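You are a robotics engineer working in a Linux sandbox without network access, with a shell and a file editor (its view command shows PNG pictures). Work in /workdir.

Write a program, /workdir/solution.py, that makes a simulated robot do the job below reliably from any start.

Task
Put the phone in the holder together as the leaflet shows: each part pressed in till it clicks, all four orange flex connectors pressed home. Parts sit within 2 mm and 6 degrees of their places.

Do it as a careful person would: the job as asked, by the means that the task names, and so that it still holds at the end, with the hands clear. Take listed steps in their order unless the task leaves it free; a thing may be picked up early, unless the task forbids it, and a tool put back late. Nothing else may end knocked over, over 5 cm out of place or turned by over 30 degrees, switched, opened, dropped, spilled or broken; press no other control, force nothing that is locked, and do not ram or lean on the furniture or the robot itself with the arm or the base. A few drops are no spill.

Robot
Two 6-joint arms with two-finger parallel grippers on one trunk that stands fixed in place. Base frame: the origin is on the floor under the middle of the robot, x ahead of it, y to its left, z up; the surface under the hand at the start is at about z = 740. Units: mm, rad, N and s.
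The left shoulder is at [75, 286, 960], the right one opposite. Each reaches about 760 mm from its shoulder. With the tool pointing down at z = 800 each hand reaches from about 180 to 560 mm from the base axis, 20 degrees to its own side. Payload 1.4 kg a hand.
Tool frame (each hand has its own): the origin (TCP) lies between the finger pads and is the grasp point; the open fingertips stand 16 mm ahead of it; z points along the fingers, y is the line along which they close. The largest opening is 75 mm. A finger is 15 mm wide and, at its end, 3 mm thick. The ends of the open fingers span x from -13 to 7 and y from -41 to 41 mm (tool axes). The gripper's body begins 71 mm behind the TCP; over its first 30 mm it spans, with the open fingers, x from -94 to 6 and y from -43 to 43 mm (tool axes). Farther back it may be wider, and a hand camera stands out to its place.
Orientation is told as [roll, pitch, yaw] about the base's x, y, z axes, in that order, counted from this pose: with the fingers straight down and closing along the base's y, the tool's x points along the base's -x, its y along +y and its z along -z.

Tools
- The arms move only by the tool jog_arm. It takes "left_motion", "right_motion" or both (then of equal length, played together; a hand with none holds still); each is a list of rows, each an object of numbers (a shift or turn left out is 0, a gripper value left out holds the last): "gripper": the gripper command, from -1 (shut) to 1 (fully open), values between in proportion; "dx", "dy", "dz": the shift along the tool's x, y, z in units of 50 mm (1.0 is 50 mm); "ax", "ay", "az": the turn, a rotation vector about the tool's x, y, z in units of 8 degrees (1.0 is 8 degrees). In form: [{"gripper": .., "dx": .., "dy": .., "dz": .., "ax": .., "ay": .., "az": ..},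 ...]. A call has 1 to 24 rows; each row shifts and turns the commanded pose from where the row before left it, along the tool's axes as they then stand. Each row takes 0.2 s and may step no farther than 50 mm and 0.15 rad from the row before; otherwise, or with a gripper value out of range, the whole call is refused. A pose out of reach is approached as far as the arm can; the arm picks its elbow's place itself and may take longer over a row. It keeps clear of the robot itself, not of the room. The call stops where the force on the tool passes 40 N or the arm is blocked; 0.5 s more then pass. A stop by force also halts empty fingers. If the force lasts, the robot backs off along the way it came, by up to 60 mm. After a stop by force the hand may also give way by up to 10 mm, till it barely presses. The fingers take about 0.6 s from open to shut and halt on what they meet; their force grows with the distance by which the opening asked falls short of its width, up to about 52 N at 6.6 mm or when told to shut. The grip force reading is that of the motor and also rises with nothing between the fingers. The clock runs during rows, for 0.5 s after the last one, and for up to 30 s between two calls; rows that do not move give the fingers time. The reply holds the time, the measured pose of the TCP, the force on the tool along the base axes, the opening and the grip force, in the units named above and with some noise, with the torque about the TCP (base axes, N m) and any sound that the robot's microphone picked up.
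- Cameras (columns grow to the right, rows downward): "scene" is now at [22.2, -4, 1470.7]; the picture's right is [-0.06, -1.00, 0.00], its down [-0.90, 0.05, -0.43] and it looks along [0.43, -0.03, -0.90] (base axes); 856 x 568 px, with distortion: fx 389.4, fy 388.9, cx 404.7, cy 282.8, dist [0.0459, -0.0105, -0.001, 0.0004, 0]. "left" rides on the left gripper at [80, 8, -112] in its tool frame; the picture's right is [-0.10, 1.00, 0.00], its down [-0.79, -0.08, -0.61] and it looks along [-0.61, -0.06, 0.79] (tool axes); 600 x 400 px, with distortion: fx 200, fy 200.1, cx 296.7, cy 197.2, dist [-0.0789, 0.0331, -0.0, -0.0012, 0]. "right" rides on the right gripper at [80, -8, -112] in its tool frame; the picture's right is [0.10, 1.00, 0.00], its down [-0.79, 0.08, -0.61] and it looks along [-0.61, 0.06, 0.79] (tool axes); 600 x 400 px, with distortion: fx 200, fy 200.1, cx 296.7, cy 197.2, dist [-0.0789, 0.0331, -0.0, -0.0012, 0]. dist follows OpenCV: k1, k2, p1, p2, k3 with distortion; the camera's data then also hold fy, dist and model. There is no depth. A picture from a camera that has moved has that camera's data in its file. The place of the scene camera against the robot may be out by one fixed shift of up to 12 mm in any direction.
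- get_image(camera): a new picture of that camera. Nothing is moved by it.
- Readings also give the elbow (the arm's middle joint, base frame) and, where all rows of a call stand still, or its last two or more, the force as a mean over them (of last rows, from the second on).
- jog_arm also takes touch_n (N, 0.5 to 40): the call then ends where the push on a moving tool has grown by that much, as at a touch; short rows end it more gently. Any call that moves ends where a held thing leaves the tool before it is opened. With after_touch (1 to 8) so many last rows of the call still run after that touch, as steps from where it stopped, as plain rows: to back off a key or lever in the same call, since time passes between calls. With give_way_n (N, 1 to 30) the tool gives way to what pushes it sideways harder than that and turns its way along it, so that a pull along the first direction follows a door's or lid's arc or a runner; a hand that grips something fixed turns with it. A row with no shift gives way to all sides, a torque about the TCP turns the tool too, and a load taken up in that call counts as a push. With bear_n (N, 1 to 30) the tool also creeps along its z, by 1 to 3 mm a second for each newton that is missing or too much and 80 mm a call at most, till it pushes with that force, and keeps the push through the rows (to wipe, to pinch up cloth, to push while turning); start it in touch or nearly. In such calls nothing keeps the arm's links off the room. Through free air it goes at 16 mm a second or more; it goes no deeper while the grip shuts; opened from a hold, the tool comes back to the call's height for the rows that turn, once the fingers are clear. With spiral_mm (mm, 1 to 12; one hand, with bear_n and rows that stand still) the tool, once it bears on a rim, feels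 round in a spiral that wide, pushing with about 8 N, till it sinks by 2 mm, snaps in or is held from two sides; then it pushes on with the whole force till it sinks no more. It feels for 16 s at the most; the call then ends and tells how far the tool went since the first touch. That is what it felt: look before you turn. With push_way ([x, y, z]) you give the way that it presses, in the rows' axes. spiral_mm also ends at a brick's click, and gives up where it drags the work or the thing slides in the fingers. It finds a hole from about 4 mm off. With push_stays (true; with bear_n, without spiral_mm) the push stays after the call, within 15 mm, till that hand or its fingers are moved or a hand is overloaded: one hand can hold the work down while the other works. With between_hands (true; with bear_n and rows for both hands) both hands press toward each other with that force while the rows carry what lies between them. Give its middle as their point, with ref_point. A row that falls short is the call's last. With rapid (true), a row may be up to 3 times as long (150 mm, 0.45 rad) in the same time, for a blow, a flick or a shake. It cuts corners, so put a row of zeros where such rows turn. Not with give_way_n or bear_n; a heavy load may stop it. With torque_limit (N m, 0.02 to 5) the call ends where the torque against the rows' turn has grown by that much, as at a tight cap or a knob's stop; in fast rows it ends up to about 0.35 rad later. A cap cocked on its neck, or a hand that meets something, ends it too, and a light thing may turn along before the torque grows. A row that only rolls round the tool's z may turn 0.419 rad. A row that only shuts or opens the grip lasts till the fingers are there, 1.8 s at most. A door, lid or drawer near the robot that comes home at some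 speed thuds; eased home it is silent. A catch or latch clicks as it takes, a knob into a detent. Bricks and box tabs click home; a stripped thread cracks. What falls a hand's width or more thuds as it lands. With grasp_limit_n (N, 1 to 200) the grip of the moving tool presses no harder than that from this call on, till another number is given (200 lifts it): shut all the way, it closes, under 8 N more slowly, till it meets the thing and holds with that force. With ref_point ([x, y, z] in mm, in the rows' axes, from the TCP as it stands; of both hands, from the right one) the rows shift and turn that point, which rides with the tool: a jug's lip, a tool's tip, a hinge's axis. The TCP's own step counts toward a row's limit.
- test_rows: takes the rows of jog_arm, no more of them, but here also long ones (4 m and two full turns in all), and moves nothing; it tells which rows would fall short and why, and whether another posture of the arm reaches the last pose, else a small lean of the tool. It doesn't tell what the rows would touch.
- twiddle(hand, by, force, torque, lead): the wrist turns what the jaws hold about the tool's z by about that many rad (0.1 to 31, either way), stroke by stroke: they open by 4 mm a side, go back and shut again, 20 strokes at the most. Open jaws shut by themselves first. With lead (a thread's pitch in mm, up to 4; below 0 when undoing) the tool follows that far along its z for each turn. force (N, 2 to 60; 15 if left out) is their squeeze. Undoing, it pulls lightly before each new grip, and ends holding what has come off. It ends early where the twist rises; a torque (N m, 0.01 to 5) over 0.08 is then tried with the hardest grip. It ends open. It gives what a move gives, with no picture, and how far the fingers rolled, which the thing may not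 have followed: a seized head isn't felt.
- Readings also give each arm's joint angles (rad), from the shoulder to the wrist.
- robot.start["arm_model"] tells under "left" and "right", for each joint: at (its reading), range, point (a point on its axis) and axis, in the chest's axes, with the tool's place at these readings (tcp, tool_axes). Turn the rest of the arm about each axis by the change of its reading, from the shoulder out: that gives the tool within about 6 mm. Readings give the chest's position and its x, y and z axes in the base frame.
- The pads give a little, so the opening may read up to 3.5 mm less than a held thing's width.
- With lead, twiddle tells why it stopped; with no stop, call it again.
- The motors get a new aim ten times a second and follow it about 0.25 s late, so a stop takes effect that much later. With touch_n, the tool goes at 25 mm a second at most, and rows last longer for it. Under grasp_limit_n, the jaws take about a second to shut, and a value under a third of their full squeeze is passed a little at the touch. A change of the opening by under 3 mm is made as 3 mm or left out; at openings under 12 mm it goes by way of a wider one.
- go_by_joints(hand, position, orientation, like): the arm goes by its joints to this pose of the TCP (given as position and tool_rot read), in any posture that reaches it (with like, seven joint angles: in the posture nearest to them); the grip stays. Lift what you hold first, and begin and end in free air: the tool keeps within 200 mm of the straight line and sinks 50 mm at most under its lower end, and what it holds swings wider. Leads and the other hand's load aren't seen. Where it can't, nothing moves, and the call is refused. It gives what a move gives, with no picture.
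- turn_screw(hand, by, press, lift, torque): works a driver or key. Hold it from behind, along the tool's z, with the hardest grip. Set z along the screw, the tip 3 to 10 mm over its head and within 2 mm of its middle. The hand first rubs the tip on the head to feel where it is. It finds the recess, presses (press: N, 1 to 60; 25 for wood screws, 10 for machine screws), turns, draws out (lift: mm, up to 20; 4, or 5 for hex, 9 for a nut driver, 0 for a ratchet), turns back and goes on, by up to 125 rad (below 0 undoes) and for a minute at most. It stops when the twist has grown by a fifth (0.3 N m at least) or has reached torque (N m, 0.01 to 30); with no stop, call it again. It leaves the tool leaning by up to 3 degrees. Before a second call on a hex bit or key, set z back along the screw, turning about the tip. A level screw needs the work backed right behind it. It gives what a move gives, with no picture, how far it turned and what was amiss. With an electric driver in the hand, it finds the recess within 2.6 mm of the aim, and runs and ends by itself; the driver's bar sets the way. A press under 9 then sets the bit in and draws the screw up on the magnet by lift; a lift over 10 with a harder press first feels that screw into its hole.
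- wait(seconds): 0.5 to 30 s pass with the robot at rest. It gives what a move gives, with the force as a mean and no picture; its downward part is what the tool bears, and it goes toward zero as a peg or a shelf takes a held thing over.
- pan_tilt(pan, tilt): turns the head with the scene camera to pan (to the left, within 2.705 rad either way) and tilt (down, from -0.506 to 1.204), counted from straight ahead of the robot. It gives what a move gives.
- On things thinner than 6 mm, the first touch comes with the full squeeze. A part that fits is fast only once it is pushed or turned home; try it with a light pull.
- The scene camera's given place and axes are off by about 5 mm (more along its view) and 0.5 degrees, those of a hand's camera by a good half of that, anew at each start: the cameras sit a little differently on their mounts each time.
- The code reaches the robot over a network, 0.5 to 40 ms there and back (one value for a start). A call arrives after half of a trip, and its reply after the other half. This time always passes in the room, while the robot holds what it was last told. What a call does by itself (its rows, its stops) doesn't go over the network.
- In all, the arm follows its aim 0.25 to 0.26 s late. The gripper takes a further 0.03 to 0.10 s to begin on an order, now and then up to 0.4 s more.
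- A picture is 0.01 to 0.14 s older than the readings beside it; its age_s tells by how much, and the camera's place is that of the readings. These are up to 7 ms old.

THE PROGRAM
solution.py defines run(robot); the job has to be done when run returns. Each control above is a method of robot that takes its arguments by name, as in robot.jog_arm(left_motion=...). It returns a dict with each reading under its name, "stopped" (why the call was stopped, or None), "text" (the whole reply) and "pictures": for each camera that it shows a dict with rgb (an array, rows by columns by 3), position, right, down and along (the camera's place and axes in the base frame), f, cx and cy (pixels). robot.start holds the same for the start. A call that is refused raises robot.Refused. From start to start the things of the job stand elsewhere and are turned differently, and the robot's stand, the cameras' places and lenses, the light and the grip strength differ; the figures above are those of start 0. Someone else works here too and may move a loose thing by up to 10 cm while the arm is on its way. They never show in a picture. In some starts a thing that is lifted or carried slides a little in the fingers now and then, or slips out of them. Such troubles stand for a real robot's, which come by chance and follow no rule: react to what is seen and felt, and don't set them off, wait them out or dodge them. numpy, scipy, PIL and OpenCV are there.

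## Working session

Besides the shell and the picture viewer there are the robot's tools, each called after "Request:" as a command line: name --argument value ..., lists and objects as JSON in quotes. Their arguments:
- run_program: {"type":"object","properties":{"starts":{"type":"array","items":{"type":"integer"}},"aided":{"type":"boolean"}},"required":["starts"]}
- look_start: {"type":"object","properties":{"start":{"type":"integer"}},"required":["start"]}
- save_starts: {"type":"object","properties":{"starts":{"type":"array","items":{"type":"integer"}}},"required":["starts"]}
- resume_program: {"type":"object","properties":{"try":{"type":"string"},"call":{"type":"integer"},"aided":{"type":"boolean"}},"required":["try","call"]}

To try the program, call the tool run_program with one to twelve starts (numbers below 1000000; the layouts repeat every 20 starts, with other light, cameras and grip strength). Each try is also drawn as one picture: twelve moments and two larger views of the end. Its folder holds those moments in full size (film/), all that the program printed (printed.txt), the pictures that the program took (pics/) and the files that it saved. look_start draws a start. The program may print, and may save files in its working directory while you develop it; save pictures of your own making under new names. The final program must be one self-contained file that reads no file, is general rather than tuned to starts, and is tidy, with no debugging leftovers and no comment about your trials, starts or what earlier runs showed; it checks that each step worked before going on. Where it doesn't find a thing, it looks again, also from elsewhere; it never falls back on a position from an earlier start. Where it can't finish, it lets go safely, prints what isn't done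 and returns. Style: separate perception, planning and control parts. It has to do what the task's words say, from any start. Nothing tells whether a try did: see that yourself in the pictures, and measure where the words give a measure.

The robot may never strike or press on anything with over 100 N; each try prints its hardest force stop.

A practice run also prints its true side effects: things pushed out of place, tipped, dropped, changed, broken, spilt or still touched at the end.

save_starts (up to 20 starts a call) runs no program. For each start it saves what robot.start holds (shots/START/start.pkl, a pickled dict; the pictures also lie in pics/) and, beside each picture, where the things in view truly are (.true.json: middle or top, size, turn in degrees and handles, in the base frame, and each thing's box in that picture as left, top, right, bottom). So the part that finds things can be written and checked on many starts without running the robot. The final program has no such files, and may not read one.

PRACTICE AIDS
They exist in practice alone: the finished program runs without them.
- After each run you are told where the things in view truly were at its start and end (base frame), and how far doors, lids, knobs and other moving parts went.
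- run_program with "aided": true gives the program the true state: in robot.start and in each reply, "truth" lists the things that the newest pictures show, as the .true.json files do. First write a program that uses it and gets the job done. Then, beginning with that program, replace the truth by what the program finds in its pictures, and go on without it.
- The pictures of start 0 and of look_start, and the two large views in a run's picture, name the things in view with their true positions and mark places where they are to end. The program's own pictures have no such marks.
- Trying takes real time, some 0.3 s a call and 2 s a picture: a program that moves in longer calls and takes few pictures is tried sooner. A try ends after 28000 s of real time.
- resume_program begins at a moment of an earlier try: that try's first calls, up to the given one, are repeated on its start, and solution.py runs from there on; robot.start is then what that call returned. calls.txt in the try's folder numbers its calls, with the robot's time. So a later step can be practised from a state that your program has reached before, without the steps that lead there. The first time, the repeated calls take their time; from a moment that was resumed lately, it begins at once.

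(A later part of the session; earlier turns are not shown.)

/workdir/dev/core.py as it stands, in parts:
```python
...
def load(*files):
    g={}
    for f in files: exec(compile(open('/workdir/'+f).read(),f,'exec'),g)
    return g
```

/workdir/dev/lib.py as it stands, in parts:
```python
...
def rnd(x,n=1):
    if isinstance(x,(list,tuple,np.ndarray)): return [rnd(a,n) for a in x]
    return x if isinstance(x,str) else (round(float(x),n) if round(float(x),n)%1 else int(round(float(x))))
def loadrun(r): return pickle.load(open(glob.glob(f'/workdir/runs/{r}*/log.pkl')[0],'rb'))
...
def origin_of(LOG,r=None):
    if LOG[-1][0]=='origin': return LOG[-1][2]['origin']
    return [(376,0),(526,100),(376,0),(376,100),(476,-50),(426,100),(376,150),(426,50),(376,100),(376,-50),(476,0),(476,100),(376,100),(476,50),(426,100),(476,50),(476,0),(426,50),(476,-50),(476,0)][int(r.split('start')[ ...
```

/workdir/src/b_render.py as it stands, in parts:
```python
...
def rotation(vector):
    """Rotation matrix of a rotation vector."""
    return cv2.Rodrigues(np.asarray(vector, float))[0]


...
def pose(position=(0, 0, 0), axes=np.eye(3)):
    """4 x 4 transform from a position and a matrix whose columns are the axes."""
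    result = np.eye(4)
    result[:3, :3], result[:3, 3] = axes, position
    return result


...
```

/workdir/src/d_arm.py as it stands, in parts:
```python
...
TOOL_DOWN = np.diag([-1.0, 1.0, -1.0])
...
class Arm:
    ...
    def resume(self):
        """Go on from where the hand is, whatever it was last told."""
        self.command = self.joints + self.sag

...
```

```bash
cd /workdir/dev && cat > t14.py <<'EOF'
from lib import *
run,a,b=sys.argv[1],int(sys.argv[2]),int(sys.argv[3])
LOG,PICS=loadrun(run); O=origin_of(LOG)
for i in range(a,b):
    c,k,o=LOG[i]
    if c!='jog_arm': continue
    s='left' if 'left_motion' in k else 'right'
    print(i+1,s[0],len(k[s+'_motion']),rnd(o[s+'_position']),rnd(o[s+'_tool_rot'],2),rnd(o[s+'_joint angles'],2),rnd(o[s+'_force']),rnd(o[s+'_wrist_torque'],2),str(o['stopped'])[:20])
EOF
python t14.py 048_start565 790 845; python t14.py 048_start567 708 732; awk '$1>=1900 && $1<=2000' ../runs/048_start567/notes.txt | cut -c1-150 | head -12; python - <<'EOF'
import pickle
s=pickle.load(open(__import__('glob').glob('/workdir/shots/*/start.pkl')[0],'rb'))
print(s['arm_model']['left']['range'])
EOF
```

```text
791 r 8 [348.4, -123.5, 779] [0.01, -0.45, 0.12] [0.59, 0.36, 0, 2.31, 0.06, 1.76, 0.43] [-3.1, -3.3, 2.3] [-0.03, 0.07, 0.07] None
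793 r 6 [352.4, -122.6, 765.4] [0.02, -0.46, 0.11] [0.58, 0.41, 0, 2.31, -0.01, 1.76, 0.43] [-0.2, -0.7, 2.8] [-0.04, 0.08, 0.06] None
794 r 8 [353.3, -120.9, 762.4] [0.01, -0.45, 0.11] [0.59, 0.43, 0, 2.3, 0, 1.77, 0.44] [0.5, -1.2, 3.2] [0.03, 0.07, 0.06] None
795 r 8 [352.5, -120.5, 764.1] [0.01, -0.45, 0.11] [0.59, 0.43, 0, 2.3, 0.01, 1.76, 0.44] [0.8, -1.1, 2.9] [-0.02, 0.05, 0.11] None
796 r 8 [353.3, -120.3, 763.8] [0.02, -0.46, 0.11] [0.59, 0.43, 0, 2.3, 0, 1.76, 0.44] [1, -0.1, 3.6] [0.01, 0.06, 0.05] None
797 r 1 [353, -120.1, 762.6] [0.01, -0.46, 0.11] [0.59, 0.43, 0, 2.3, -0.01, 1.76, 0.44] [-0.8, -1.5, 3.2] [-0.01, 0.08, 0.04] None
798 r 1 [355, -119.5, 762.7] [0.02, -0.46, 0.1] [0.59, 0.43, 0, 2.3, -0.01, 1.76, 0.44] [-2.8, -2.5, 2.3] [0.04, 0.01, 0.02] None
799 r 17 [432.6, -3, 773] [-0.15, -0.4, 0.07] [0.74, 0.91, 0, 1.34, 0.67, 1.94, 0.66] [2.7, 3.6, 9.4] [0.04, 0.08, -0.03] stopped in row 17 (r
800 r 16 [433.8, -3.9, 772.8] [-0.15, -0.38, 0.09] [0.74, 0.92, 0, 1.32, 0.69, 1.92, 0.64] [2.1, 2.8, 8.7] [0.05, 0.11, 0.05] stopped in row 3 (ri
801 r 1 [434.2, -3.8, 774.7] [-0.15, -0.38, 0.09] [0.74, 0.92, 0, 1.32, 0.69, 1.93, 0.64] [2.7, 3.3, 2.3] [0, 0.02, -0.01] None
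802 r 5 [434.5, -4.4, 773.9] [-0.17, -0.37, 0.1] [0.74, 0.93, 0, 1.29, 0.71, 1.92, 0.63] [-1.6, 0.3, 6.9] [0.12, 0.02, 0.02] stopped in row 3 (ri
803 r 5 [435, -4.6, 773.7] [-0.17, -0.35, 0.12] [0.73, 0.95, 0, 1.27, 0.73, 1.91, 0.61] [-1, -1.1, 6.3] [0.09, 0.03, 0.07] stopped in row 3 (ri
804 r 5 [434.9, -3.8, 773.3] [-0.17, -0.33, 0.13] [0.73, 0.96, 0, 1.24, 0.76, 1.9, 0.6] [0, 1.5, 9] [0.11, 0.08, 0.08] stopped in row 3 (ri
805 r 5 [435.2, -3.7, 773.3] [-0.18, -0.32, 0.14] [0.73, 0.97, 0, 1.22, 0.78, 1.9, 0.59] [0.8, 1.3, 8.5] [0.1, 0.07, 0.03] stopped in row 3 (ri
806 r 5 [436, -4, 773.4] [-0.17, -0.3, 0.15] [0.72, 0.99, 0, 1.19, 0.81, 1.88, 0.58] [0.7, -0.1, 7.4] [0.12, 0.07, 0.06] stopped in row 3 (ri
807 r 5 [436.3, -4.1, 773.1] [-0.18, -0.28, 0.16] [0.72, 1, 0, 1.16, 0.84, 1.87, 0.57] [-4.1, -2.7, 8.5] [0.12, 0.06, 0.04] stopped in row 3 (ri
808 r 20 [436.5, -4.3, 772.9] [-0.16, -0.26, 0.16] [0.71, 1.01, 0, 1.14, 0.85, 1.84, 0.56] [2.4, 1.7, 8.5] [0.06, 0.12, 0.03] stopped in row 3 (ri
809 r 1 [436.6, -5, 774.9] [-0.16, -0.26, 0.16] [0.71, 1.01, 0, 1.13, 0.86, 1.85, 0.55] [5.9, 5.5, 2.3] [0.02, 0.06, 0.03] None
810 r 5 [437, -6.1, 773.2] [-0.16, -0.25, 0.17] [0.71, 1.02, 0, 1.12, 0.87, 1.84, 0.54] [3, 3.2, 11.3] [0.09, 0.11, 0.05] stopped in row 3 (ri
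811 r 5 [437.2, -6.1, 772.5] [-0.16, -0.23, 0.17] [0.7, 1.04, 0, 1.08, 0.9, 1.82, 0.53] [-3.9, -2.7, 10.1] [0.17, 0.05, 0.01] stopped in row 3 (ri
812 r 5 [437.2, -6.1, 772.4] [-0.14, -0.22, 0.18] [0.7, 1.04, 0, 1.08, 0.9, 1.8, 0.52] [3.9, 4, 11.5] [0.13, 0.12, 0.03] stopped in row 3 (ri
813 r 5 [436.9, -6.2, 770.4] [-0.14, -0.19, 0.18] [0.69, 1.07, 0, 1.04, 0.94, 1.78, 0.51] [5.4, 5.6, 9.4] [0.15, 0.07, 0.04] stopped in row 3 (ri
814 r 6 [437.7, -5.8, 772.1] [-0.12, -0.18, 0.18] [0.68, 1.07, 0, 1.03, 0.94, 1.76, 0.51] [4.4, 3.2, 11.1] [0.16, 0.16, 0.02] stopped in row 3 (ri
815 r 5 [437.7, -5.8, 771.9] [-0.1, -0.16, 0.18] [0.68, 1.07, 0, 1.02, 0.95, 1.74, 0.5] [4.5, 3.3, 11.5] [0.15, 0.14, 0.03] stopped in row 3 (ri
816 r 22 [437.9, -6, 771.3] [-0.07, -0.14, 0.18] [0.66, 1.09, 0, 1, 0.97, 1.7, 0.48] [3.1, 1.8, 10.6] [0.13, 0.17, 0.08] stopped in row 3 (ri
817 r 1 [438.9, -5.2, 773.4] [-0.06, -0.14, 0.17] [0.66, 1.08, 0, 1, 0.96, 1.69, 0.48] [7.1, 5.1, 1.7] [0, 0.06, 0] None
818 r 5 [439, -6.5, 771.6] [-0.04, -0.12, 0.17] [0.65, 1.1, 0, 0.98, 0.99, 1.66, 0.47] [5.2, 5, 10.2] [0.11, 0.11, 0.04] stopped in row 3 (ri
819 r 5 [439.1, -6.2, 770.4] [-0.01, -0.08, 0.17] [0.63, 1.12, 0, 0.94, 1.01, 1.61, 0.46] [6.6, 3.5, 10.6] [0.18, 0.14, 0.02] stopped in row 3 (ri
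820 r 6 [439.5, -6.5, 769.7] [0.03, -0.05, 0.17] [0.62, 1.14, 0, 0.9, 1.04, 1.56, 0.45] [4.6, 0.7, 10] [0.18, 0.12, 0.02] stopped in row 3 (ri
821 r 6 [439.7, -7, 768.8] [0.08, -0.02, 0.16] [0.6, 1.15, 0, 0.9, 1.04, 1.51, 0.44] [6.3, 0.6, 11.2] [0.14, 0.11, 0.02] stopped in row 3 (ri
822 r 6 [439.9, -7.5, 768.3] [0.12, 0, 0.15] [0.58, 1.15, 0, 0.9, 1.04, 1.46, 0.43] [6.9, 1.1, 9.9] [0.16, 0, -0.04] stopped in row 3 (ri
823 r 6 [440.4, -8.2, 767.5] [0.17, 0.04, 0.14] [0.56, 1.17, 0, 0.87, 1.06, 1.4, 0.42] [4.3, -0.6, 10.9] [0.18, -0.08, 0.02] stopped in row 3 (ri
824 r 22 [439.7, -9.1, 765.3] [0.24, 0.09, 0.13] [0.53, 1.2, 0, 0.85, 1.07, 1.31, 0.41] [8.8, 0, 10.1] [0.15, -0.07, -0.02] stopped in row 3 (ri
825 r 1 [441.3, -9.5, 768.7] [0.25, 0.08, 0.13] [0.53, 1.19, 0, 0.85, 1.07, 1.31, 0.41] [0, 0.2, 0.2] [0, -0.02, 0.01] None
826 r 6 [440.7, -10, 766.5] [0.32, 0.13, 0.11] [0.5, 1.21, 0, 0.85, 1.07, 1.23, 0.41] [4.6, 0.7, 1.8] [0.03, -0.06, -0.01] stopped in row 3 (ri
827 r 6 [440.4, -10.8, 764.5] [0.43, 0.21, 0.09] [0.46, 1.26, 0, 0.8, 1.11, 1.09, 0.41] [10.7, 1.5, 4.6] [0.16, -0.05, -0.03] stopped in row 3 (ri
828 r 6 [441.3, -12.4, 763] [0.53, 0.28, 0.07] [0.42, 1.3, 0, 0.79, 1.11, 0.98, 0.41] [11.3, -1.3, 9] [-0.11, -0.06, 0.07] stopped in row 3 (ri
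829 r 6 [442.4, -10.4, 763.3] [0.66, 0.33, 0.07] [0.39, 1.33, 0, 0.78, 1.1, 0.85, 0.41] [6.3, -1.9, 8.8] [-0.37, -0.3, 0.24] stopped in row 3 (ri
830 r 6 [444.9, -10.1, 766] [0.81, 0.37, 0.1] [0.36, 1.37, 0, 0.77, 1.09, 0.7, 0.38] [8.6, -3.3, 9.2] [-0.36, -0.35, 0.34] stopped in row 3 (ri
831 r 6 [446.4, -13.4, 769.2] [0.97, 0.4, 0.13] [0.32, 1.41, 0, 0.77, 1.08, 0.55, 0.34] [4.4, -4.5, 10.9] [-0.73, -1.1, -0.51] stopped in row 3 (ri
832 r 24 [448.9, -15.1, 779.1] [1.09, 0.39, 0.16] [0.3, 1.4, 0, 0.81, 1.04, 0.45, 0.31] [6.1, -3.4, 7] [-0.55, -1.01, -0.36] stopped in row 3 (ri
833 r 1 [448.7, -14.7, 780.7] [1.09, 0.39, 0.16] [0.3, 1.39, 0, 0.82, 1.04, 0.44, 0.31] [6.5, -3.1, 9.9] [-0.74, -1.09, -0.31] None
834 r 4 [451.7, -19.8, 790.6] [1.29, 0.39, 0.2] [0.28, 1.43, 0, 0.81, 1.04, 0.26, 0.26] [5.7, -4.7, 5.6] [-0.57, -0.82, -0.43] stopped in row 3 (ri
835 r 3 [454, -27, 798.7] [1.48, 0.37, 0.23] [0.25, 1.47, 0, 0.83, 1.01, 0.08, 0.2] [-2.8, 0.6, 3.3] [-0.03, -0.03, 0.03] stopped in row 3 (ri
836 r 3 [456.6, -33.2, 801.9] [1.57, 0.34, 0.24] [0.24, 1.49, 0, 0.83, 1.01, 0, 0.15] [-0.4, -0.1, 6.2] [-0.9, -0.7, -0.11] stopped in row 3 (ri
837 r 3 [456.1, -34.3, 797.9] [1.57, 0.34, 0.23] [0.23, 1.5, 0, 0.83, 1.02, 0, 0.14] [-5.6, -0.1, 28.2] [-2.97, -1.93, -0.03] None
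838 r 2 [455.6, -34.4, 798.2] [1.57, 0.34, 0.23] [0.24, 1.49, 0, 0.84, 1, 0, 0.14] [1.3, 1.1, 21.4] [-2.39, -1.47, 0.43] None
839 r 24 [459.9, -33.1, 818.6] [1.57, 0.3, 0.24] [0.24, 1.44, 0, 0.86, 1.01, 0, 0.14] [4.7, 2.3, 12.5] [-1.2, -0.89, 0.43] stopped in row 1 (ri
840 r 1 [460.5, -32.7, 820.3] [1.57, 0.3, 0.24] [0.24, 1.43, 0, 0.86, 1.01, 0, 0.15] [-2.5, 0.1, 14.7] [-1.42, -1.04, 0.09] None
841 r 3 [460.5, -32.7, 820.3] [1.57, 0.3, 0.24] [0.24, 1.43, 0, 0.86, 1.01, 0, 0.15] [-1.7, -0.3, 15.6] [-1.43, -1.07, 0.1] None
842 r 2 [460.6, -34.1, 822.2] [1.57, 0.31, 0.23] [0.23, 1.46, 0, 0.79, 1.12, 0, 0.07] [-4.9, -1, 6.9] [0.05, -0.16, 0.17] None
843 r 24 [469.8, -26.4, 816.3] [1.26, 0.43, 0.19] [0.25, 1.6, 0, 0.36, 1.41, 0.29, 0.21] [-4.4, -0.6, 4.7] [0, -0.25, 0.07] None
844 r 1 [469.8, -26.4, 816.3] [1.26, 0.43, 0.19] [0.25, 1.6, 0, 0.35, 1.42, 0.29, 0.21] [-3.7, -0.1, 4.9] [0.05, -0.27, 0.05] None
845 r 3 [467, -27.2, 815.7] [1.25, 0.41, 0.19] [0.26, 1.52, 0, 0.5, 1.34, 0.3, 0.2] [7.1, 0.9, -2.1] [0.05, -0.08, 0.04] None
709 l 8 [308.5, 313.7, 764.2] [0.01, -0.27, 1.65] [-0.05, 0.31, 0, 2.43, 0.43, 1.84, 1.61] [1.4, 1.1, -0.1] [-0.08, 0.09, -0.03] None
710 l 8 [309.8, 314.2, 765] [0.01, -0.27, 1.66] [-0.05, 0.31, 0, 2.42, 0.43, 1.84, 1.61] [0.3, 1.5, 2.6] [-0.08, 0.05, -0.06] None
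711 l 1 [309.9, 314.3, 763.1] [0.01, -0.27, 1.66] [-0.05, 0.31, 0, 2.42, 0.42, 1.84, 1.61] [-0.4, 0.2, 2.8] [-0.07, 0.07, -0.06] None
712 l 1 [311.6, 314.2, 762.7] [0, -0.27, 1.66] [-0.05, 0.32, 0, 2.42, 0.41, 1.84, 1.61] [-3.4, 1.3, 2.1] [-0.08, 0.01, -0.04] None
713 l 24 [282.9, 106.3, 758.8] [0, 0.43, 0.06] [0.52, 0.87, 0, 1.68, 0.96, 1.34, 0.53] [-1.9, 2.3, 2.4] [0, -0.03, 0] stopped in row 22 (l
714 l 24 [276.1, 106.9, 760.4] [-0.01, 0.54, 0.09] [0.49, 0.93, 0, 1.62, 1.05, 1.28, 0.51] [1.3, -0.9, 5.8] [-0.1, -0.88, 0.11] stopped in row 3 (le
715 l 1 [277, 106.5, 761.3] [-0.01, 0.54, 0.08] [0.49, 0.93, 0, 1.62, 1.04, 1.28, 0.51] [-0.8, 1.5, 0] [0, -0.03, -0.02] None
716 l 6 [276.4, 106.8, 764.9] [-0.05, 0.58, 0.06] [0.48, 0.95, 0, 1.59, 1.09, 1.24, 0.47] [0.6, 1.1, 5.6] [-0.15, -0.83, 0.05] stopped in row 3 (le
717 l 6 [277.1, 106.8, 769.7] [-0.09, 0.63, 0.04] [0.46, 0.98, 0, 1.56, 1.14, 1.2, 0.43] [5.4, 0.7, 7.5] [-0.02, -1, 0.05] stopped in row 3 (le
718 l 5 [278, 107.7, 774.7] [-0.1, 0.68, 0.03] [0.45, 1.01, 0, 1.51, 1.2, 1.18, 0.4] [6.6, -2.1, 8.3] [0.35, -1.1, -0.29] stopped in row 3 (le
719 l 5 [278.6, 108.6, 778.3] [-0.11, 0.71, 0.03] [0.44, 1.03, 0, 1.48, 1.25, 1.17, 0.38] [7.6, -2.5, 9.9] [0.4, -1.26, -0.31] stopped in row 3 (le
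720 l 4 [279.7, 107.8, 781.3] [-0.12, 0.74, 0.04] [0.43, 1.04, 0, 1.45, 1.28, 1.15, 0.37] [6.7, -3.5, 9.7] [0.39, -1.31, -0.37] stopped in row 3 (le
721 l 4 [280.7, 107.5, 785] [-0.14, 0.77, 0.03] [0.42, 1.06, 0, 1.42, 1.32, 1.13, 0.36] [8.6, -3.4, 8.8] [0.39, -1.31, -0.4] stopped in row 3 (le
722 l 18 [282.4, 106.2, 790.3] [-0.17, 0.82, 0.02] [0.41, 1.09, 0, 1.38, 1.38, 1.1, 0.33] [8.7, -3.1, 8.5] [0.3, -1.27, -0.43] stopped in row 3 (le
723 l 1 [282.1, 106.5, 790.6] [-0.17, 0.82, 0.02] [0.41, 1.09, 0, 1.38, 1.38, 1.1, 0.33] [8.3, -3.5, 10.3] [0.43, -1.36, -0.55] None
724 l 3 [284.8, 104.5, 794.7] [-0.2, 0.85, 0.03] [0.4, 1.11, 0, 1.35, 1.42, 1.07, 0.32] [7.8, -2.1, 8.7] [0.41, -1.29, -0.43] stopped in row 3 (le
725 l 3 [287.6, 101.7, 799.8] [-0.23, 0.9, 0.04] [0.39, 1.14, 0, 1.31, 1.47, 1.03, 0.31] [8.5, -2.3, 7.7] [0.37, -1.18, -0.43] stopped in row 3 (le
726 l 3 [289.3, 100.1, 805.2] [-0.26, 0.95, 0.05] [0.37, 1.17, 0, 1.28, 1.52, 0.98, 0.29] [7.9, -1.8, 5.6] [0.27, -0.85, -0.25] stopped in row 3 (le
727 l 3 [292, 98.3, 811] [-0.28, 1, 0.08] [0.36, 1.19, 0, 1.25, 1.57, 0.94, 0.28] [8.8, 0, 9.9] [0.61, -1.54, -0.36] stopped in row 3 (le
728 l 3 [287.9, 98.8, 814.4] [-0.27, 1.05, 0.13] [0.34, 1.19, 0, 1.28, 1.57, 0.9, 0.3] [4.7, -0.7, -3.4] [0, 0.04, 0.01] stopped in row 3 (le
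729 l 3 [287.7, 98.7, 814.4] [-0.26, 1.04, 0.14] [0.34, 1.19, 0, 1.29, 1.57, 0.91, 0.3] [6.6, -1.8, -2.3] [0.02, -0.02, 0.03] None
730 l 19 [285.6, 99.8, 814.3] [-0.26, 1.05, 0.14] [0.34, 1.18, 0, 1.31, 1.56, 0.9, 0.3] [6.5, -0.9, -3.6] [-0.03, 0.04, -0.03] None
731 l 1 [285.6, 99.8, 814.4] [-0.26, 1.05, 0.14] [0.34, 1.18, 0, 1.31, 1.56, 0.9, 0.3] [5.4, -1.9, -4.5] [0, 0.07, -0.06] None
732 l 2 [285.6, 99.8, 814.4] [-0.26, 1.05, 0.14] [0.34, 1.18, 0, 1.31, 1.56, 0.9, 0.3] [6.7, -0.5, -2.6] [-0.04, 0.02, -0.03] None
1900 c671 p174 MARKS copper shield 0.66 ['0.70', '0.62'] T[0.1 0.3 0.4] y0 t37/37
1910 c675 p175 hover copper s [-114.7 271.5 9.7] [-0.5 0.2 0.9 1.9] 0.89 T[0.6 0 -0.5] y-2 t37/37
1918 c679 p175 grip l [-1.2 0 -0.1] 17.3 18.0 lean 0.0 yaw 95.6 n 4
1927 c683 p176 held [-0.4 0.7 1.7 0 0.2 0.1] T[-0.3 -0.4 0.3] y-0 t4/1
1948 c693 p177 held [2 -0.4 -0.2 -0.3 -0.4 0.7] T[0.5 -0.1 0.1] y-1 t34/37
1960 c701 p178 put copper s [0 0 0] [-0.8 -0.4 0.9] 0.91 T[-0.3 -0.5 -0.5] y-1 t37/37 1
1960 c701 p178 TROUBLE the left hand does not get to [-85.   0.   2.]
1969 c706 p179 hover copper s [-115.3 270.1 10] [0.2 -1.6 0.5 -2.3] 0.95 T[0.3 1.4 -0.8] y0 t37/32
1981 c712 p179 grip l [-0.4 0 -0.4] 17.3 18.0 lean 0.3 yaw 94.3 n 6
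1986 c713 p179 >> stopped in row 22 (left hand): the force on the tool passed its limit at 40 N (the readings are from after the stop); the commanded 
1987 c714 p179 >> stopped in row 3 (left hand): the force on the tool passed its limit at 48 N (the readings are from after the stop); the commanded p
1987 c714 p179 TROUBLE the left arm stopped: stopped in row 3 (left hand): the force on the tool passed its limit at 48 N (the readings are from after
[[-2.58309, 3.01942], [-1.53589, 2.05949], [0.0, 0.0], [0.03491, 3.05433], [-1.53589, 1.53589], [0.03491, 3.10669], [-2.05949, 2.05949]]
```

```bash
cd /workdir/dev && cat > t15.py <<'EOF'
from lib import *
run=sys.argv[1]
LOG,PICS=loadrun(run); O=origin_of(LOG)
for i in map(int,sys.argv[2:]):
    c,k,o=LOG[i-1]; p=LOG[i-2][2]
    s='left' if 'left_motion' in k else 'right'
    print('call',i,'L',rnd(o['left_position']),'R',rnd(o['right_position']),o['stopped'])
    T=pose(p[s+'_position'],Rotation.from_euler('xyz',p[s+'_tool_rot']).as_matrix()@TOOL_DOWN)
    for r in k[s+'_motion']:
        T=T@pose([50*r.get(a,0) for a in ('dx','dy','dz')],rotation(np.radians([8*r.get(a,0) for a in ('ax','ay','az')])))
        print('   ',rnd(T[:3,3]),rnd(Rotation.from_matrix(T[:3,:3]@TOOL_DOWN).as_euler('xyz'),2))
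EOF
python t15.py 048_start565 799 800 802; python t15.py 048_start567 713 716
```

```text
call 799 L [230.8, 327.9, 955.9] R [432.6, -3, 773] stopped in row 17 (right hand): the force on the tool passed its limit at 42 N (the readings are from after the stop); the commanded pose is now the measured one
    [354.8, -120.2, 767.7] [0.02, -0.44, 0.12]
    [355.8, -119.9, 773] [0.03, -0.44, 0.13]
    [362, -115.1, 798.9] [0.02, -0.46, 0.1]
    [362, -115.1, 798.9] [0.02, -0.46, 0.1]
    [374.8, -91.6, 790.5] [0.01, -0.45, 0.08]
    [389.3, -67, 784.7] [0.02, -0.44, 0.05]
    [403.7, -42.5, 778.7] [0.02, -0.44, 0.03]
    [418.1, -18.2, 772.8] [0.02, -0.44, 0.01]
    [432.6, 6.1, 766.8] [0.02, -0.44, -0.01]
    [447, 30.4, 760.9] [0.02, -0.44, -0.04]
    [447, 30.4, 760.9] [0.02, -0.44, -0.04]
    [448.4, 31.2, 755.4] [0.03, -0.44, -0.03]
    [448.4, 31.2, 755.4] [0.03, -0.44, -0.03]
    [447.9, 31, 753] [0.03, -0.44, -0.03]
    [447.4, 30.8, 750.5] [0.03, -0.45, -0.04]
    [446.9, 30.5, 748] [0.03, -0.45, -0.04]
    [446.9, 30.5, 748] [0.03, -0.45, -0.04]
call 800 L [230.8, 327.9, 955.9] R [433.8, -3.9, 772.8] stopped in row 3 (right hand): the force on the tool passed its limit at 63 N (the readings are from after the stop); the commanded pose is now the measured one
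    [443, -4.8, 744.9] [-0.14, -0.4, 0.06]
    [453.3, -6.6, 716.9] [-0.13, -0.41, 0.04]
    [453.3, -6.6, 716.9] [-0.13, -0.41, 0.04]
    [441.7, -22.8, 722.2] [-0.08, -0.42, 0.05]
    [428.4, -41.8, 727.7] [-0.06, -0.42, 0.05]
    [415.1, -61, 733.2] [-0.03, -0.43, 0.06]
    [401.8, -80.2, 738.6] [0, -0.45, 0.07]
    [388.3, -99.6, 744] [0.02, -0.46, 0.07]
    [375.4, -118.8, 749.9] [0.05, -0.48, 0.08]
    [375.4, -118.8, 749.9] [0.05, -0.48, 0.08]
    [370.3, -121.8, 726.8] [0.04, -0.48, 0.09]
    [370.3, -121.8, 726.8] [0.04, -0.48, 0.09]
    [369.9, -121.9, 724.3] [0.04, -0.48, 0.09]
    [369.4, -122.1, 721.8] [0.04, -0.48, 0.08]
    [368.9, -122.2, 719.3] [0.03, -0.48, 0.08]
    [368.9, -122.2, 719.3] [0.03, -0.48, 0.08]
call 802 L [230.8, 327.9, 955.9] R [434.5, -4.4, 773.9] stopped in row 3 (right hand): the force on the tool passed its limit at 48 N (the readings are from after the stop); the commanded pose is now the measured one
    [443.3, -6.1, 738.2] [-0.14, -0.39, 0.07]
    [452.4, -8.4, 701.6] [-0.13, -0.4, 0.06]
    [454, -7.9, 710] [-0.13, -0.39, 0.06]
    [455.6, -7.4, 718.3] [-0.13, -0.39, 0.06]
    [455.6, -7.4, 718.3] [-0.13, -0.39, 0.06]
call 713 L [282.9, 106.3, 758.8] R [223.6, -328.3, 948.2] stopped in row 22 (left hand): the force on the tool passed its limit at 40 N (the readings are from after the stop); the commanded pose is now the measured one
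    [310.2, 315, 768.9] [0.01, -0.26, 1.65]
    [311.4, 313.5, 774.7] [0.01, -0.24, 1.64]
    [319.1, 313, 800.3] [0.01, -0.26, 1.66]
    [319.1, 313, 800.3] [0.01, -0.26, 1.66]
    [317.6, 296.2, 797.8] [0.05, -0.22, 1.53]
    [316, 279.4, 795.2] [0.09, -0.18, 1.4]
    [315, 264, 793.1] [0.11, -0.14, 1.28]
    [314, 248.6, 791] [0.13, -0.09, 1.16]
    [312.7, 233.3, 788.4] [0.14, -0.05, 1.05]
    [311.4, 218, 785.8] [0.15, 0, 0.93]
    [309.9, 202.9, 783] [0.15, 0.05, 0.82]
    [308.5, 187.8, 780.1] [0.15, 0.09, 0.7]
    [307, 172.9, 777.1] [0.13, 0.14, 0.59]
    [305.4, 158, 774] [0.12, 0.19, 0.47]
    [303.8, 143.3, 770.7] [0.09, 0.23, 0.36]
    [302.3, 128.6, 767.5] [0.06, 0.27, 0.24]
    [300.7, 114.1, 764.1] [0.02, 0.3, 0.12]
    [299.1, 99.7, 760.7] [-0.02, 0.34, 0]
    [299.1, 99.7, 760.7] [-0.02, 0.34, 0]
    [296.9, 104.6, 730.4] [-0.03, 0.33, 0]
    [296.9, 104.6, 730.4] [-0.03, 0.33, 0]
    [296.4, 104.7, 727.9] [-0.02, 0.33, 0.01]
    [295.9, 104.8, 725.4] [-0.01, 0.32, 0.01]
    [295.4, 104.9, 723] [-0.01, 0.32, 0.01]
call 716 L [276.4, 106.8, 764.9] R [223.5, -328.3, 948.2] stopped in row 3 (left hand): the force on the tool passed its limit at 47 N (the readings are from after the stop); the commanded pose is now the measured one
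    [282, 106.1, 726.1] [-0.05, 0.54, 0.07]
    [287.1, 105.8, 690.9] [-0.09, 0.55, 0.05]
    [289.6, 105, 700.3] [-0.1, 0.55, 0.05]
    [291.6, 104.6, 709.7] [-0.1, 0.55, 0.05]
    [293.5, 104, 719.1] [-0.1, 0.55, 0.05]
    [293.5, 104, 719.1] [-0.1, 0.55, 0.05]
```

```bash
cd /workdir/dev && cat > t16.py <<'EOF'
from lib import *
def track_cmd(run,thr=6,quiet=False):
    LOG,PICS=loadrun(run)
    cmd={};last={};worst=0
    for i,(c,k,o) in enumerate(LOG[:-1]):
        if c!='jog_arm': continue
        s='left' if 'left_motion' in k else 'right'
        M=pose(o[s+'_position'],Rotation.from_euler('xyz',o[s+'_tool_rot']).as_matrix()@TOOL_DOWN)
        if s not in cmd or o['stopped']: cmd[s]=M; last[s]=np.zeros(3); continue
        T=cmd[s]
        for r in k[s+'_motion']:
            T=T@pose([50*r.get(a,0) for a in ('dx','dy','dz')],rotation(np.radians([8*r.get(a,0) for a in ('ax','ay','az')])))
        cmd[s]=T; d=(T-M)[:3,3]; worst=max(worst,np.linalg.norm(d))
        if np.linalg.norm(d-last[s])>thr and not quiet: print(i+1,s[0],len(k[s+'_motion']),'diff',rnd(d),'pos',rnd(M[:3,3]),rnd(o[s+'_joint angles'],2),rnd(o[s+'_force']))
        last[s]=d
    return worst
if __name__=='__main__': track_cmd(sys.argv[1],float(sys.argv[2]))
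EOF
python t16.py 048_start565 14 | head -60
```

```text
19 r 14 diff [-5, 1.7, 1.4] pos [226, -351.7, 944.3] [-0.25, -0.19, 0, 2.14, 1.2, 1.58, -0.19] [0.5, -1, -2]
77 l 3 diff [-2.8, 1.5, 0.9] pos [331.5, 286.4, 790.5] [0.45, 0.89, 0, 1.75, 1.11, 2.09, -0.69] [4, -1.6, -4.3]
187 l 8 diff [2.8, 4.6, -3.7] pos [424.6, 149.4, 787.2] [0.47, 0.72, 0, 1.62, 0.79, 1.52, -1.11] [-1.1, 0.6, 2.3]
289 l 8 diff [6.9, 2.3, -18.1] pos [333, 129.5, 775.9] [0.07, 0.73, 0, 2.2, 0.32, 0.74, 1.42] [-6.9, 11.7, 32.6]
291 l 4 diff [1.5, 1.6, -3.1] pos [334.8, 130.4, 796.5] [0.06, 0.67, 0, 2.2, 0.39, 0.74, 1.43] [3, 1.6, -4.9]
385 r 14 diff [-6.6, 2.6, 2.4] pos [226.5, -351.7, 945] [-0.24, -0.2, 0, 2.15, 1.2, 1.59, -0.2] [0, -0.6, -2.1]
395 l 8 diff [6.5, 3.2, -6.4] pos [424.2, 32.1, 788.5] [0.57, 1.02, 0, 1.07, 1.04, 1.52, 0.56] [8, -4.3, -0.6]
396 l 12 diff [-7.5, -0.2, -7.5] pos [235.1, 327, 961.9] [-0.14, -0.21, 0, 2.08, 1.25, 1.55, -0.14] [2.3, -0.1, 1.9]
413 r 15 diff [-5.9, 5.2, 3.4] pos [227.8, -352, 945.5] [-0.23, -0.2, 0, 2.14, 1.19, 1.6, -0.18] [-0.6, -0.3, -0.9]
434 l 16 diff [-8.3, -0.1, -3.8] pos [242, 329.6, 955.7] [-0.14, -0.17, 0, 2.07, 1.23, 1.55, -0.16] [-2.5, 0.7, -1.7]
444 l 24 diff [13.2, -0.7, -7.9] pos [311.8, -179.6, 784.8] [0.99, 0.84, 0, 1.6, 0.01, 1.14, -0.45] [-2.4, 4.8, 3.3]
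837 r 3 diff [-15.6, -14.9, -82.7] pos [456.1, -34.3, 797.9] [0.23, 1.5, 0, 0.83, 1.02, 0, 0.14] [-5.6, -0.1, 28.2]
841 r 3 diff [-12.2, -15.4, -87.3] pos [460.5, -32.7, 820.3] [0.24, 1.43, 0, 0.86, 1.01, 0, 0.15] [-1.7, -0.3, 15.6]
843 r 24 diff [17.7, 6.3, -86.6] pos [469.8, -26.4, 816.3] [0.25, 1.6, 0, 0.36, 1.41, 0.29, 0.21] [-4.4, -0.6, 4.7]
846 r 24 diff [40.9, -5.7, -96.5] pos [471.8, -24.5, 813.1] [0.29, 1.49, 0, 0.4, 1.39, 0.61, 0.41] [5.9, 0.9, -3.6]
849 r 21 diff [40.2, -27.7, -102.4] pos [477.1, -18.2, 820] [0.37, 1.43, 0, 0.31, 1.46, 1.02, 0.77] [-1.5, -0.4, -0.5]
852 r 17 diff [37.8, -36.1, -85.1] pos [463.9, -16, 803.6] [0.53, 1.1, 0, 0.85, 1.2, 1.57, 1.35] [9.2, 5.2, -1.7]
855 r 11 diff [57.2, -86.4, -119.1] pos [426.6, 5.8, 809.4] [0.6, 0.96, 0, 1.09, 1.08, 1.57, 1.43] [4.7, 2.4, -0.5]
858 r 15 diff [43.8, -29.6, -103.6] pos [431.7, -23.5, 800] [0.59, 1.05, 0, 0.96, 1.12, 1.58, 0.61] [7.5, 4, -0.5]
860 r 14 diff [34, -42.4, -76.6] pos [486.8, -10.5, 809.3] [0.67, 0.79, 0, 1.47, 0.39, 1.93, 0.6] [3.9, 3.1, 0]
862 r 10 diff [23, -93.9, -42.7] pos [491.1, 15.7, 793] [0.7, 0.88, 0, 1.38, 0.39, 1.94, 0.64] [-6.5, -6.2, 2.5]
864 r 14 diff [181.3, 613.6, -592.4] pos [275.8, -355.8, 1002] [-0.19, -0.06, 0, 1.79, 1.37, 1.62, -0.14] [0.5, 0.5, -3]
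865 l 21 diff [8.5, 6.1, -10.1] pos [431.6, -15.7, 766.9] [0.73, 1.25, 0, 0.69, 1.18, 1.51, -0.54] [1.3, -0.9, 1.8]
891 l 8 diff [7.1, 6.7, -9.6] pos [447.7, 27.4, 790.1] [0.67, 1.07, 0, 0.96, 1.1, 1.52, -0.91] [4.5, -2.6, 1.4]
```

```bash
cd /workdir && grep -l "does not get to" runs/*/notes.txt runs/*/printed.txt 2>/dev/null | sed 's/\/[a-z]*.txt//' | sort -u | tail -20; grep -h "does not get to" runs/0[34]*/notes.txt | cut -c1-120 | tail; for d in /tmp/src_v*; do echo $d $(grep -c "resume()" $d/d_arm.py $d/h_job.py | tr '\n' ' '); done | sort -V | tail -14; cd dev; python t16.py 048_start567 10 | tail -32
```

```text
runs/023_start210
runs/023_start211
runs/029_start121
runs/048_start567
1960 c701 p178 TROUBLE the left hand does not get to [-85.   0.   2.]
2534 c1311 p192 TROUBLE the left hand does not get to [-29.  63.  22.]
/tmp/src_v21 /tmp/src_v21/d_arm.py:0 /tmp/src_v21/h_job.py:0
/tmp/src_v22 /tmp/src_v22/d_arm.py:0 /tmp/src_v22/h_job.py:0
/tmp/src_v23 /tmp/src_v23/d_arm.py:2 /tmp/src_v23/h_job.py:1
/tmp/src_v24 /tmp/src_v24/d_arm.py:2 /tmp/src_v24/h_job.py:1
/tmp/src_v25 /tmp/src_v25/d_arm.py:2 /tmp/src_v25/h_job.py:1
/tmp/src_v26 /tmp/src_v26/d_arm.py:2 /tmp/src_v26/h_job.py:1
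/tmp/src_v27 /tmp/src_v27/d_arm.py:2 /tmp/src_v27/h_job.py:1
1136 l 21 diff [-515.1, 1710.7, 448.8] pos [286.8, 99, 814.5] [0.34, 1.18, 0, 1.31, 1.55, 0.9, 0.31] [-0.9, 0.2, 0.6]
1141 l 21 diff [-576.2, 1842.5, 241.8] pos [286.8, 99, 814.5] [0.34, 1.18, 0, 1.31, 1.55, 0.9, 0.31] [0.2, 0, -0.6]
1149 l 21 diff [-407, 2011.1, 149.2] pos [286.8, 99, 814.5] [0.34, 1.18, 0, 1.31, 1.55, 0.9, 0.31] [0.3, -0.8, -1.1]
1157 l 21 diff [-238.3, 2124.9, 304.8] pos [286.8, 99, 814.5] [0.34, 1.18, 0, 1.31, 1.55, 0.9, 0.31] [-0.6, -0.4, -0.1]
1165 l 21 diff [-291.5, 2157.1, 553.3] pos [286.8, 99, 814.5] [0.34, 1.18, 0, 1.31, 1.55, 0.9, 0.31] [0.8, 0.9, -0.8]
1173 l 21 diff [-534.3, 2174.6, 633.1] pos [286.8, 99, 814.5] [0.34, 1.18, 0, 1.31, 1.55, 0.9, 0.31] [0.8, -0.2, 0]
1181 l 21 diff [-717.2, 2260.8, 475.9] pos [286.8, 99, 814.5] [0.34, 1.18, 0, 1.31, 1.55, 0.9, 0.31] [-0.3, 0.6, -0.2]
1186 l 21 diff [-671.8, 2418, 283] pos [286.8, 99, 814.5] [0.34, 1.18, 0, 1.31, 1.55, 0.9, 0.31] [0.5, -0.7, 0.3]
1194 l 21 diff [-466, 2570.1, 294.5] pos [286.8, 99, 814.5] [0.34, 1.18, 0, 1.31, 1.55, 0.9, 0.31] [0.5, -0.1, -0.4]
1202 l 21 diff [-372.2, 2645.4, 520.6] pos [286.8, 99, 814.5] [0.34, 1.18, 0, 1.31, 1.55, 0.9, 0.31] [0.3, 0.4, 0.2]
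1206 l 21 diff [-508.9, 2665, 731.4] pos [286.8, 99, 814.5] [0.34, 1.18, 0, 1.31, 1.55, 0.9, 0.31] [0.1, -0.7, -0.7]
1211 l 21 diff [-759.2, 2699.7, 720.4] pos [286.8, 99, 814.5] [0.34, 1.18, 0, 1.31, 1.55, 0.9, 0.31] [0.2, -0.4, 0.2]
1219 l 21 diff [-858.2, 2814.6, 514.1] pos [286.8, 99, 814.4] [0.34, 1.18, 0, 1.31, 1.55, 0.9, 0.31] [0.2, 0.4, -0.5]
1227 l 21 diff [-719, 2982.1, 379.1] pos [286.8, 99, 814.4] [0.34, 1.18, 0, 1.31, 1.55, 0.9, 0.31] [0, 0.1, -0.1]
1241 l 21 diff [-702.7, 2956.8, 472.6] pos [397.2, 291.2, 807.3] [-0.09, 0.66, 0, 1.69, 0.93, 1.51, 0.78] [0.2, 0.1, 3]
1242 l 8 diff [-688.2, 2961, 457.9] pos [358.7, 293.4, 789.7] [-0.13, 0.56, 0, 1.95, 0.75, 1.48, 0.79] [2.9, 0.4, 0.3]
1244 l 6 diff [-674.5, 2960.4, 458.5] pos [355.6, 296.1, 765.1] [-0.15, 0.62, 0, 1.98, 0.66, 1.48, 0.8] [-1, 0.3, 2.5]
1249 l 19 diff [-707.1, 2957.3, 474.3] pos [406.2, 115.3, 772.4] [0.31, 0.67, 0, 1.86, 0.62, 1.39, 1.88] [0.7, 4.4, 14.3]
1265 l 24 diff [-732.8, 2944.7, 516.6] pos [483.1, 102, 790.5] [0.49, 0.65, 0, 1.82, 0.14, 1.81, 0.41] [-5.3, 2.1, -0.1]
1270 l 14 diff [-711.5, 2955.6, 479.2] pos [410.9, 108.8, 774.3] [0.46, 0.85, 0, 1.46, 0.84, 1.59, 0.48] [0.8, -0.4, 6.9]
1287 l 1 diff [-714, 2949.2, 489.5] pos [420, 105.4, 777.8] [0.44, 0.79, 0, 1.54, 0.72, 1.56, 0.46] [4.8, -1.7, -0.7]
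1290 l 7 diff [-721, 2955.9, 477.3] pos [406.5, 109.5, 792.8] [0.46, 0.8, 0, 1.46, 0.88, 1.58, 0.47] [0.5, -0.1, 1.8]
1293 l 14 diff [-739.9, 2948, 511.5] pos [476.8, 104.2, 806.6] [0.49, 0.59, 0, 1.85, 0.16, 1.82, 0.41] [0.8, -0.6, 2.3]
1295 l 15 diff [-718.3, 2949.9, 497.5] pos [441.5, 106.4, 773.8] [0.43, 0.97, 0, 1.23, 0.96, 1.6, 0.46] [1.5, -0.1, 1]
1297 l 12 diff [-726.7, 2957.7, 473.9] pos [400.8, 128.4, 810.4] [0.42, 0.73, 0, 1.51, 0.91, 1.58, 0.43] [3.6, -0.8, 0.5]
1302 l 14 diff [-741.5, 2949.4, 504.3] pos [465.2, 94.5, 810.9] [0.53, 0.56, 0, 1.87, 0.17, 1.84, 0.44] [0.9, -0.5, 3]
1304 l 10 diff [-731.1, 2947.1, 508.7] pos [469.5, 118.9, 796.4] [0.48, 0.57, 0, 1.92, 0.11, 1.84, 0.41] [0.9, 0.4, 2.8]
1306 l 14 diff [-710.9, 2959.7, 470.4] pos [403.3, 108, 772.3] [0.46, 0.82, 0, 1.52, 0.79, 1.58, 0.49] [4.5, -0.6, 15.4]
1313 l 4 diff [-720.4, 2956.9, 478.3] pos [406.8, 108.4, 785.5] [0.46, 0.83, 0, 1.45, 0.88, 1.58, 0.47] [-4.7, 2.9, -0.2]
1317 l 11 diff [-729.4, 2959, 468.3] pos [390.6, 134.1, 816.7] [0.42, 0.68, 0, 1.58, 0.89, 1.58, 0.43] [4.6, -1.6, -0.2]
1322 l 14 diff [-742, 2950.5, 507.2] pos [464.8, 90.3, 810.2] [0.53, 0.56, 0, 1.86, 0.18, 1.84, 0.45] [0.1, -1.3, 0.7]
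1326 l 13 diff [-710.7, 2957.3, 473.6] pos [393.5, 112.5, 776.3] [0.5, 0.68, 0, 1.74, 0.6, 1.66, 0.5] [-4.9, 3.3, 4]
```

```bash
cd /workdir && ls runs/029_start121; grep -n "does not get to\|>>" runs/029_start121/printed.txt | cut -c1-220 | head -12; cd dev; python t16.py 029_start121 8 | head -40;  python t16.py 048_start567 8 | awk '$1>560 && $1<716'
```

```text
calls.txt
film
film.png
log.pkl
notes.txt
pics
printed.txt
solution.py
3:393 c190 p41 >> stopped in row 11 (left hand): the force on the tool passed its limit at 40 N (the readings are from after the stop); the commanded pose is now 
5:404 c196 p41 TROUBLE the left hand does not get to [ 26. -72.  26.]
5 r 11 diff [-9.6, -1.5, -3.8] pos [393.8, -43.2, 876.7] [0.59, 0.79, 0, 1.14, 1.22, 1.56, 0.58] [-7.9, -5.4, -0.1]
18 r 15 diff [-4.6, -6, 1.7] pos [212.8, -359.1, 951.3] [-0.27, -0.29, 0, 2.18, 1.21, 1.62, -0.2] [0.8, -0.6, -1.7]
19 l 10 diff [-7.4, -4.8, -3.2] pos [473.6, 175.8, 876.2] [0.26, 0.87, 0, 0.99, 1.27, 1.57, 0.27] [-10.2, 2.8, -1.3]
32 l 15 diff [-2.5, -4, -3.1] pos [468.2, 319.9, 800.9] [-0.05, 0.85, 0, 1.33, 0.96, 1.56, -0.02] [-6.6, 0.9, 0.1]
64 l 18 diff [-5, -1.1, -5.2] pos [409.2, 251.8, 781.6] [0.12, 0.56, 0, 1.93, 0.5, 1.61, 0.35] [0.3, 0.9, 2.8]
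87 l 1 diff [-14.3, 4.5, -15] pos [527.6, 178.6, 774.1] [0.16, 0.97, 0, 1.23, 0.94, 1.57, 1.77] [-4.5, -0.2, 10.1]
88 l 16 diff [-1.8, 0.5, -4] pos [407.4, 317.3, 773.3] [0.04, 0.54, 0, 2.01, 0.57, 2.01, 1.58] [-1.7, 0.3, 3.3]
113 l 1 diff [-14.4, 4, -15.1] pos [548.1, 177.9, 774.5] [0.16, 1.06, 0, 1.06, 1.02, 1.57, 1.77] [2.3, -0.2, 10.8]
114 l 16 diff [-4.6, 4.7, -1.6] pos [222.1, 322.9, 949.9] [-0.13, -0.24, 0, 2.15, 1.23, 1.56, -0.07] [2.3, -1.5, 1.6]
115 r 20 diff [-8.7, 1.5, -2.6] pos [474.2, -116.2, 800.7] [0.39, 0.99, 0, 1.07, 1.05, 1.6, 0.41] [3.6, 0.6, 0]
128 r 20 diff [-11.1, 3.8, -5.9] pos [546.3, 45.9, 789.2] [0.63, 1.07, 0, 1.06, 0.39, 1.66, 0.12] [1.7, 1.1, 1.1]
136 r 16 diff [-6.5, -3.2, 6] pos [217, -356.8, 948.2] [-0.25, -0.28, 0, 2.19, 1.19, 1.62, -0.18] [0.6, 0.1, 0.1]
137 l 24 diff [-15.4, -6.3, -7.9] pos [597.2, -18.2, 793] [0.5, 1.28, 0, 0.62, 0.64, 1.39, -0.21] [3, -1.4, 1.5]
144 l 1 diff [-34.5, 6.4, -20] pos [548.8, 42, 776.6] [0.48, 1.03, 0, 1.11, 0.53, 1.55, 0.02] [5.4, -3.5, 12]
145 l 1 diff [-45.1, 13.7, -26.9] pos [547.3, 43.2, 774.6] [0.48, 1.03, 0, 1.13, 0.52, 1.55, 0.02] [-0.1, -1.8, 14]
146 l 1 diff [-52.2, 17.8, -30.4] pos [545.6, 44.4, 772.5] [0.48, 1.03, 0, 1.14, 0.52, 1.55, 0.02] [-0.3, -0.8, 19.4]
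147 l 24 diff [-17.8, -2.3, -6.8] pos [414.8, -136.9, 778.2] [0.79, 1.12, 0, 0.96, 0.69, 1.05, -0.87] [-4.5, 3.9, 2.1]
157 l 6 diff [-17.4, -0.5, -0.2] pos [409.4, -136.4, 798.5] [0.8, 1.09, 0, 0.94, 0.75, 1.04, -0.87] [0.9, 0.5, -3.4]
158 l 16 diff [-4.9, 3.7, 0.9] pos [224.8, 329, 949.1] [-0.14, -0.23, 0, 2.15, 1.22, 1.57, -0.11] [0.9, 0.5, -3.2]
159 r 19 diff [-7.5, 0.2, -3.9] pos [443.2, -128.6, 804.9] [0.39, 0.83, 0, 1.35, 0.93, 1.6, 0.42] [0.9, 0.3, 1.1]
171 r 20 diff [-11.7, 3.5, -6.4] pos [539.6, 36.3, 792.3] [0.68, 1.08, 0, 1.01, 0.52, 1.96, 0.62] [-3.8, -3.6, 2.4]
178 r 15 diff [-7, -2.6, 3.6] pos [215.7, -357.5, 946.9] [-0.25, -0.28, 0, 2.19, 1.19, 1.62, -0.17] [3.7, -0.2, 1]
180 l 22 diff [-12.1, -6.3, -8.4] pos [545.9, 24.4, 796.7] [0.54, 1.06, 0, 0.97, 0.7, 1.79, 0.53] [-0.3, 1.1, 2.4]
184 l 1 diff [-34.7, 3.8, -19.6] pos [541.7, 24.5, 777] [0.54, 1.09, 0, 1, 0.66, 1.78, 0.54] [-0.5, 0.5, 10.1]
185 l 1 diff [-45.4, 9.7, -27.1] pos [539.5, 24.9, 774.7] [0.55, 1.08, 0, 1.01, 0.65, 1.78, 0.54] [3.8, -2.2, 18.2]
187 l 1 diff [-57.4, 14.1, -32.5] pos [537, 27.2, 771.6] [0.54, 1.08, 0, 1.04, 0.64, 1.77, 0.54] [-1.2, 0.6, 21.1]
188 l 1 diff [-67.3, 20.1, -34.6] pos [534.4, 27.8, 766.1] [0.54, 1.07, 0, 1.07, 0.61, 1.77, 0.54] [6.5, -3.7, 25.7]
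189 l 1 diff [-77.3, 24.8, -40.1] pos [532.8, 28.4, 762.8] [0.54, 1.07, 0, 1.09, 0.59, 1.77, 0.55] [7.8, -3.9, 33.9]
191 l 4 diff [7.6, -4.2, 17] pos [535.2, 34.5, 780.2] [0.53, 1.03, 0, 1.09, 0.63, 1.77, 0.56] [-3.1, 2.6, -1.7]
193 l 10 diff [11.6, -8.3, 4] pos [532.6, 32, 772.8] [0.55, 1.08, 0, 1.02, 0.68, 1.8, 0.53] [-4.9, 1.2, 16.3]
197 l 4 diff [7.7, -5, 19.7] pos [542.7, 24.2, 791.3] [0.54, 1.07, 0, 0.97, 0.7, 1.78, 0.54] [2.1, -0.5, -3.1]
199 l 6 diff [9.9, -6.4, 11] pos [544, 22.3, 779.7] [0.55, 1.08, 0, 1, 0.65, 1.79, 0.55] [3, -2.2, 6.5]
202 l 1 diff [-12.3, 2.1, -1.5] pos [541.8, 24.7, 775.8] [0.54, 1.09, 0, 0.99, 0.66, 1.78, 0.54] [2.6, -1.2, 16.7]
204 l 1 diff [-20.8, 5.9, -9.4] pos [537.9, 26, 772.3] [0.54, 1.09, 0, 1.01, 0.66, 1.78, 0.54] [0.9, -0.5, 20.4]
205 l 1 diff [-32.9, 9.7, -16] pos [536.4, 26.8, 769.7] [0.54, 1.09, 0, 1.02, 0.65, 1.78, 0.54] [4.3, -1.2, 25.7]
206 l 1 diff [-40.2, 12.8, -18] pos [534.2, 27.3, 764.6] [0.54, 1.1, 0, 1.02, 0.65, 1.77, 0.54] [5.1, -2, 27.6]
209 l 9 diff [7.8, -4.8, 13.2] pos [544.9, 22.2, 791.7] [0.55, 1.07, 0, 0.98, 0.68, 1.79, 0.54] [1.2, -0.5, 0.6]
232 l 1 diff [-13.2, 4.6, -0.8] pos [541.8, 28.9, 777.2] [0.5, 1.05, 0, 1.07, 0.57, 1.56, 0.05] [5, -3.6, 10.9]
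233 l 1 diff [-24.6, 11.8, -9.2] pos [540.4, 30.2, 775.1] [0.5, 1.05, 0, 1.08, 0.57, 1.56, 0.05] [3, -3.2, 16.6]
235 l 6 diff [6.5, -4.8, 19.3] pos [541.6, 34.6, 796.6] [0.49, 1.03, 0, 1.03, 0.65, 1.55, 0.06] [3.8, -2.4, -2.9]
575 l 11 diff [-0.9, -0.1, -9.2] pos [239.2, 348.1, 962.7] [-0.2, -0.17, 0, 2.05, 1.26, 1.59, -0.16] [3.3, 1.4, 1.9]
576 r 16 diff [4.7, -3.2, -1.4] pos [373, -167.4, 805.8] [0.37, 0.56, 0, 1.81, 0.73, 1.6, 0.34] [0.2, -1.2, 3]
583 r 10 diff [-3.4, -0.2, 2.8] pos [227.3, -327.1, 948] [-0.1, -0.25, 0, 2.17, 1.19, 1.6, -0.11] [1.5, 0.2, 1.4]
596 l 17 diff [7.7, -3.4, -7.2] pos [334.7, 66.8, 769.5] [0.69, 0.76, 0, 1.66, 0.75, 1.57, 0.12] [-3.1, 3.7, 2.2]
680 l 24 diff [3.9, -4.1, -5.6] pos [341.2, 50.3, 755.8] [0.65, 0.81, 0, 1.63, 0.73, 1.56, 0.65] [3.6, -1.3, 13.4]
```

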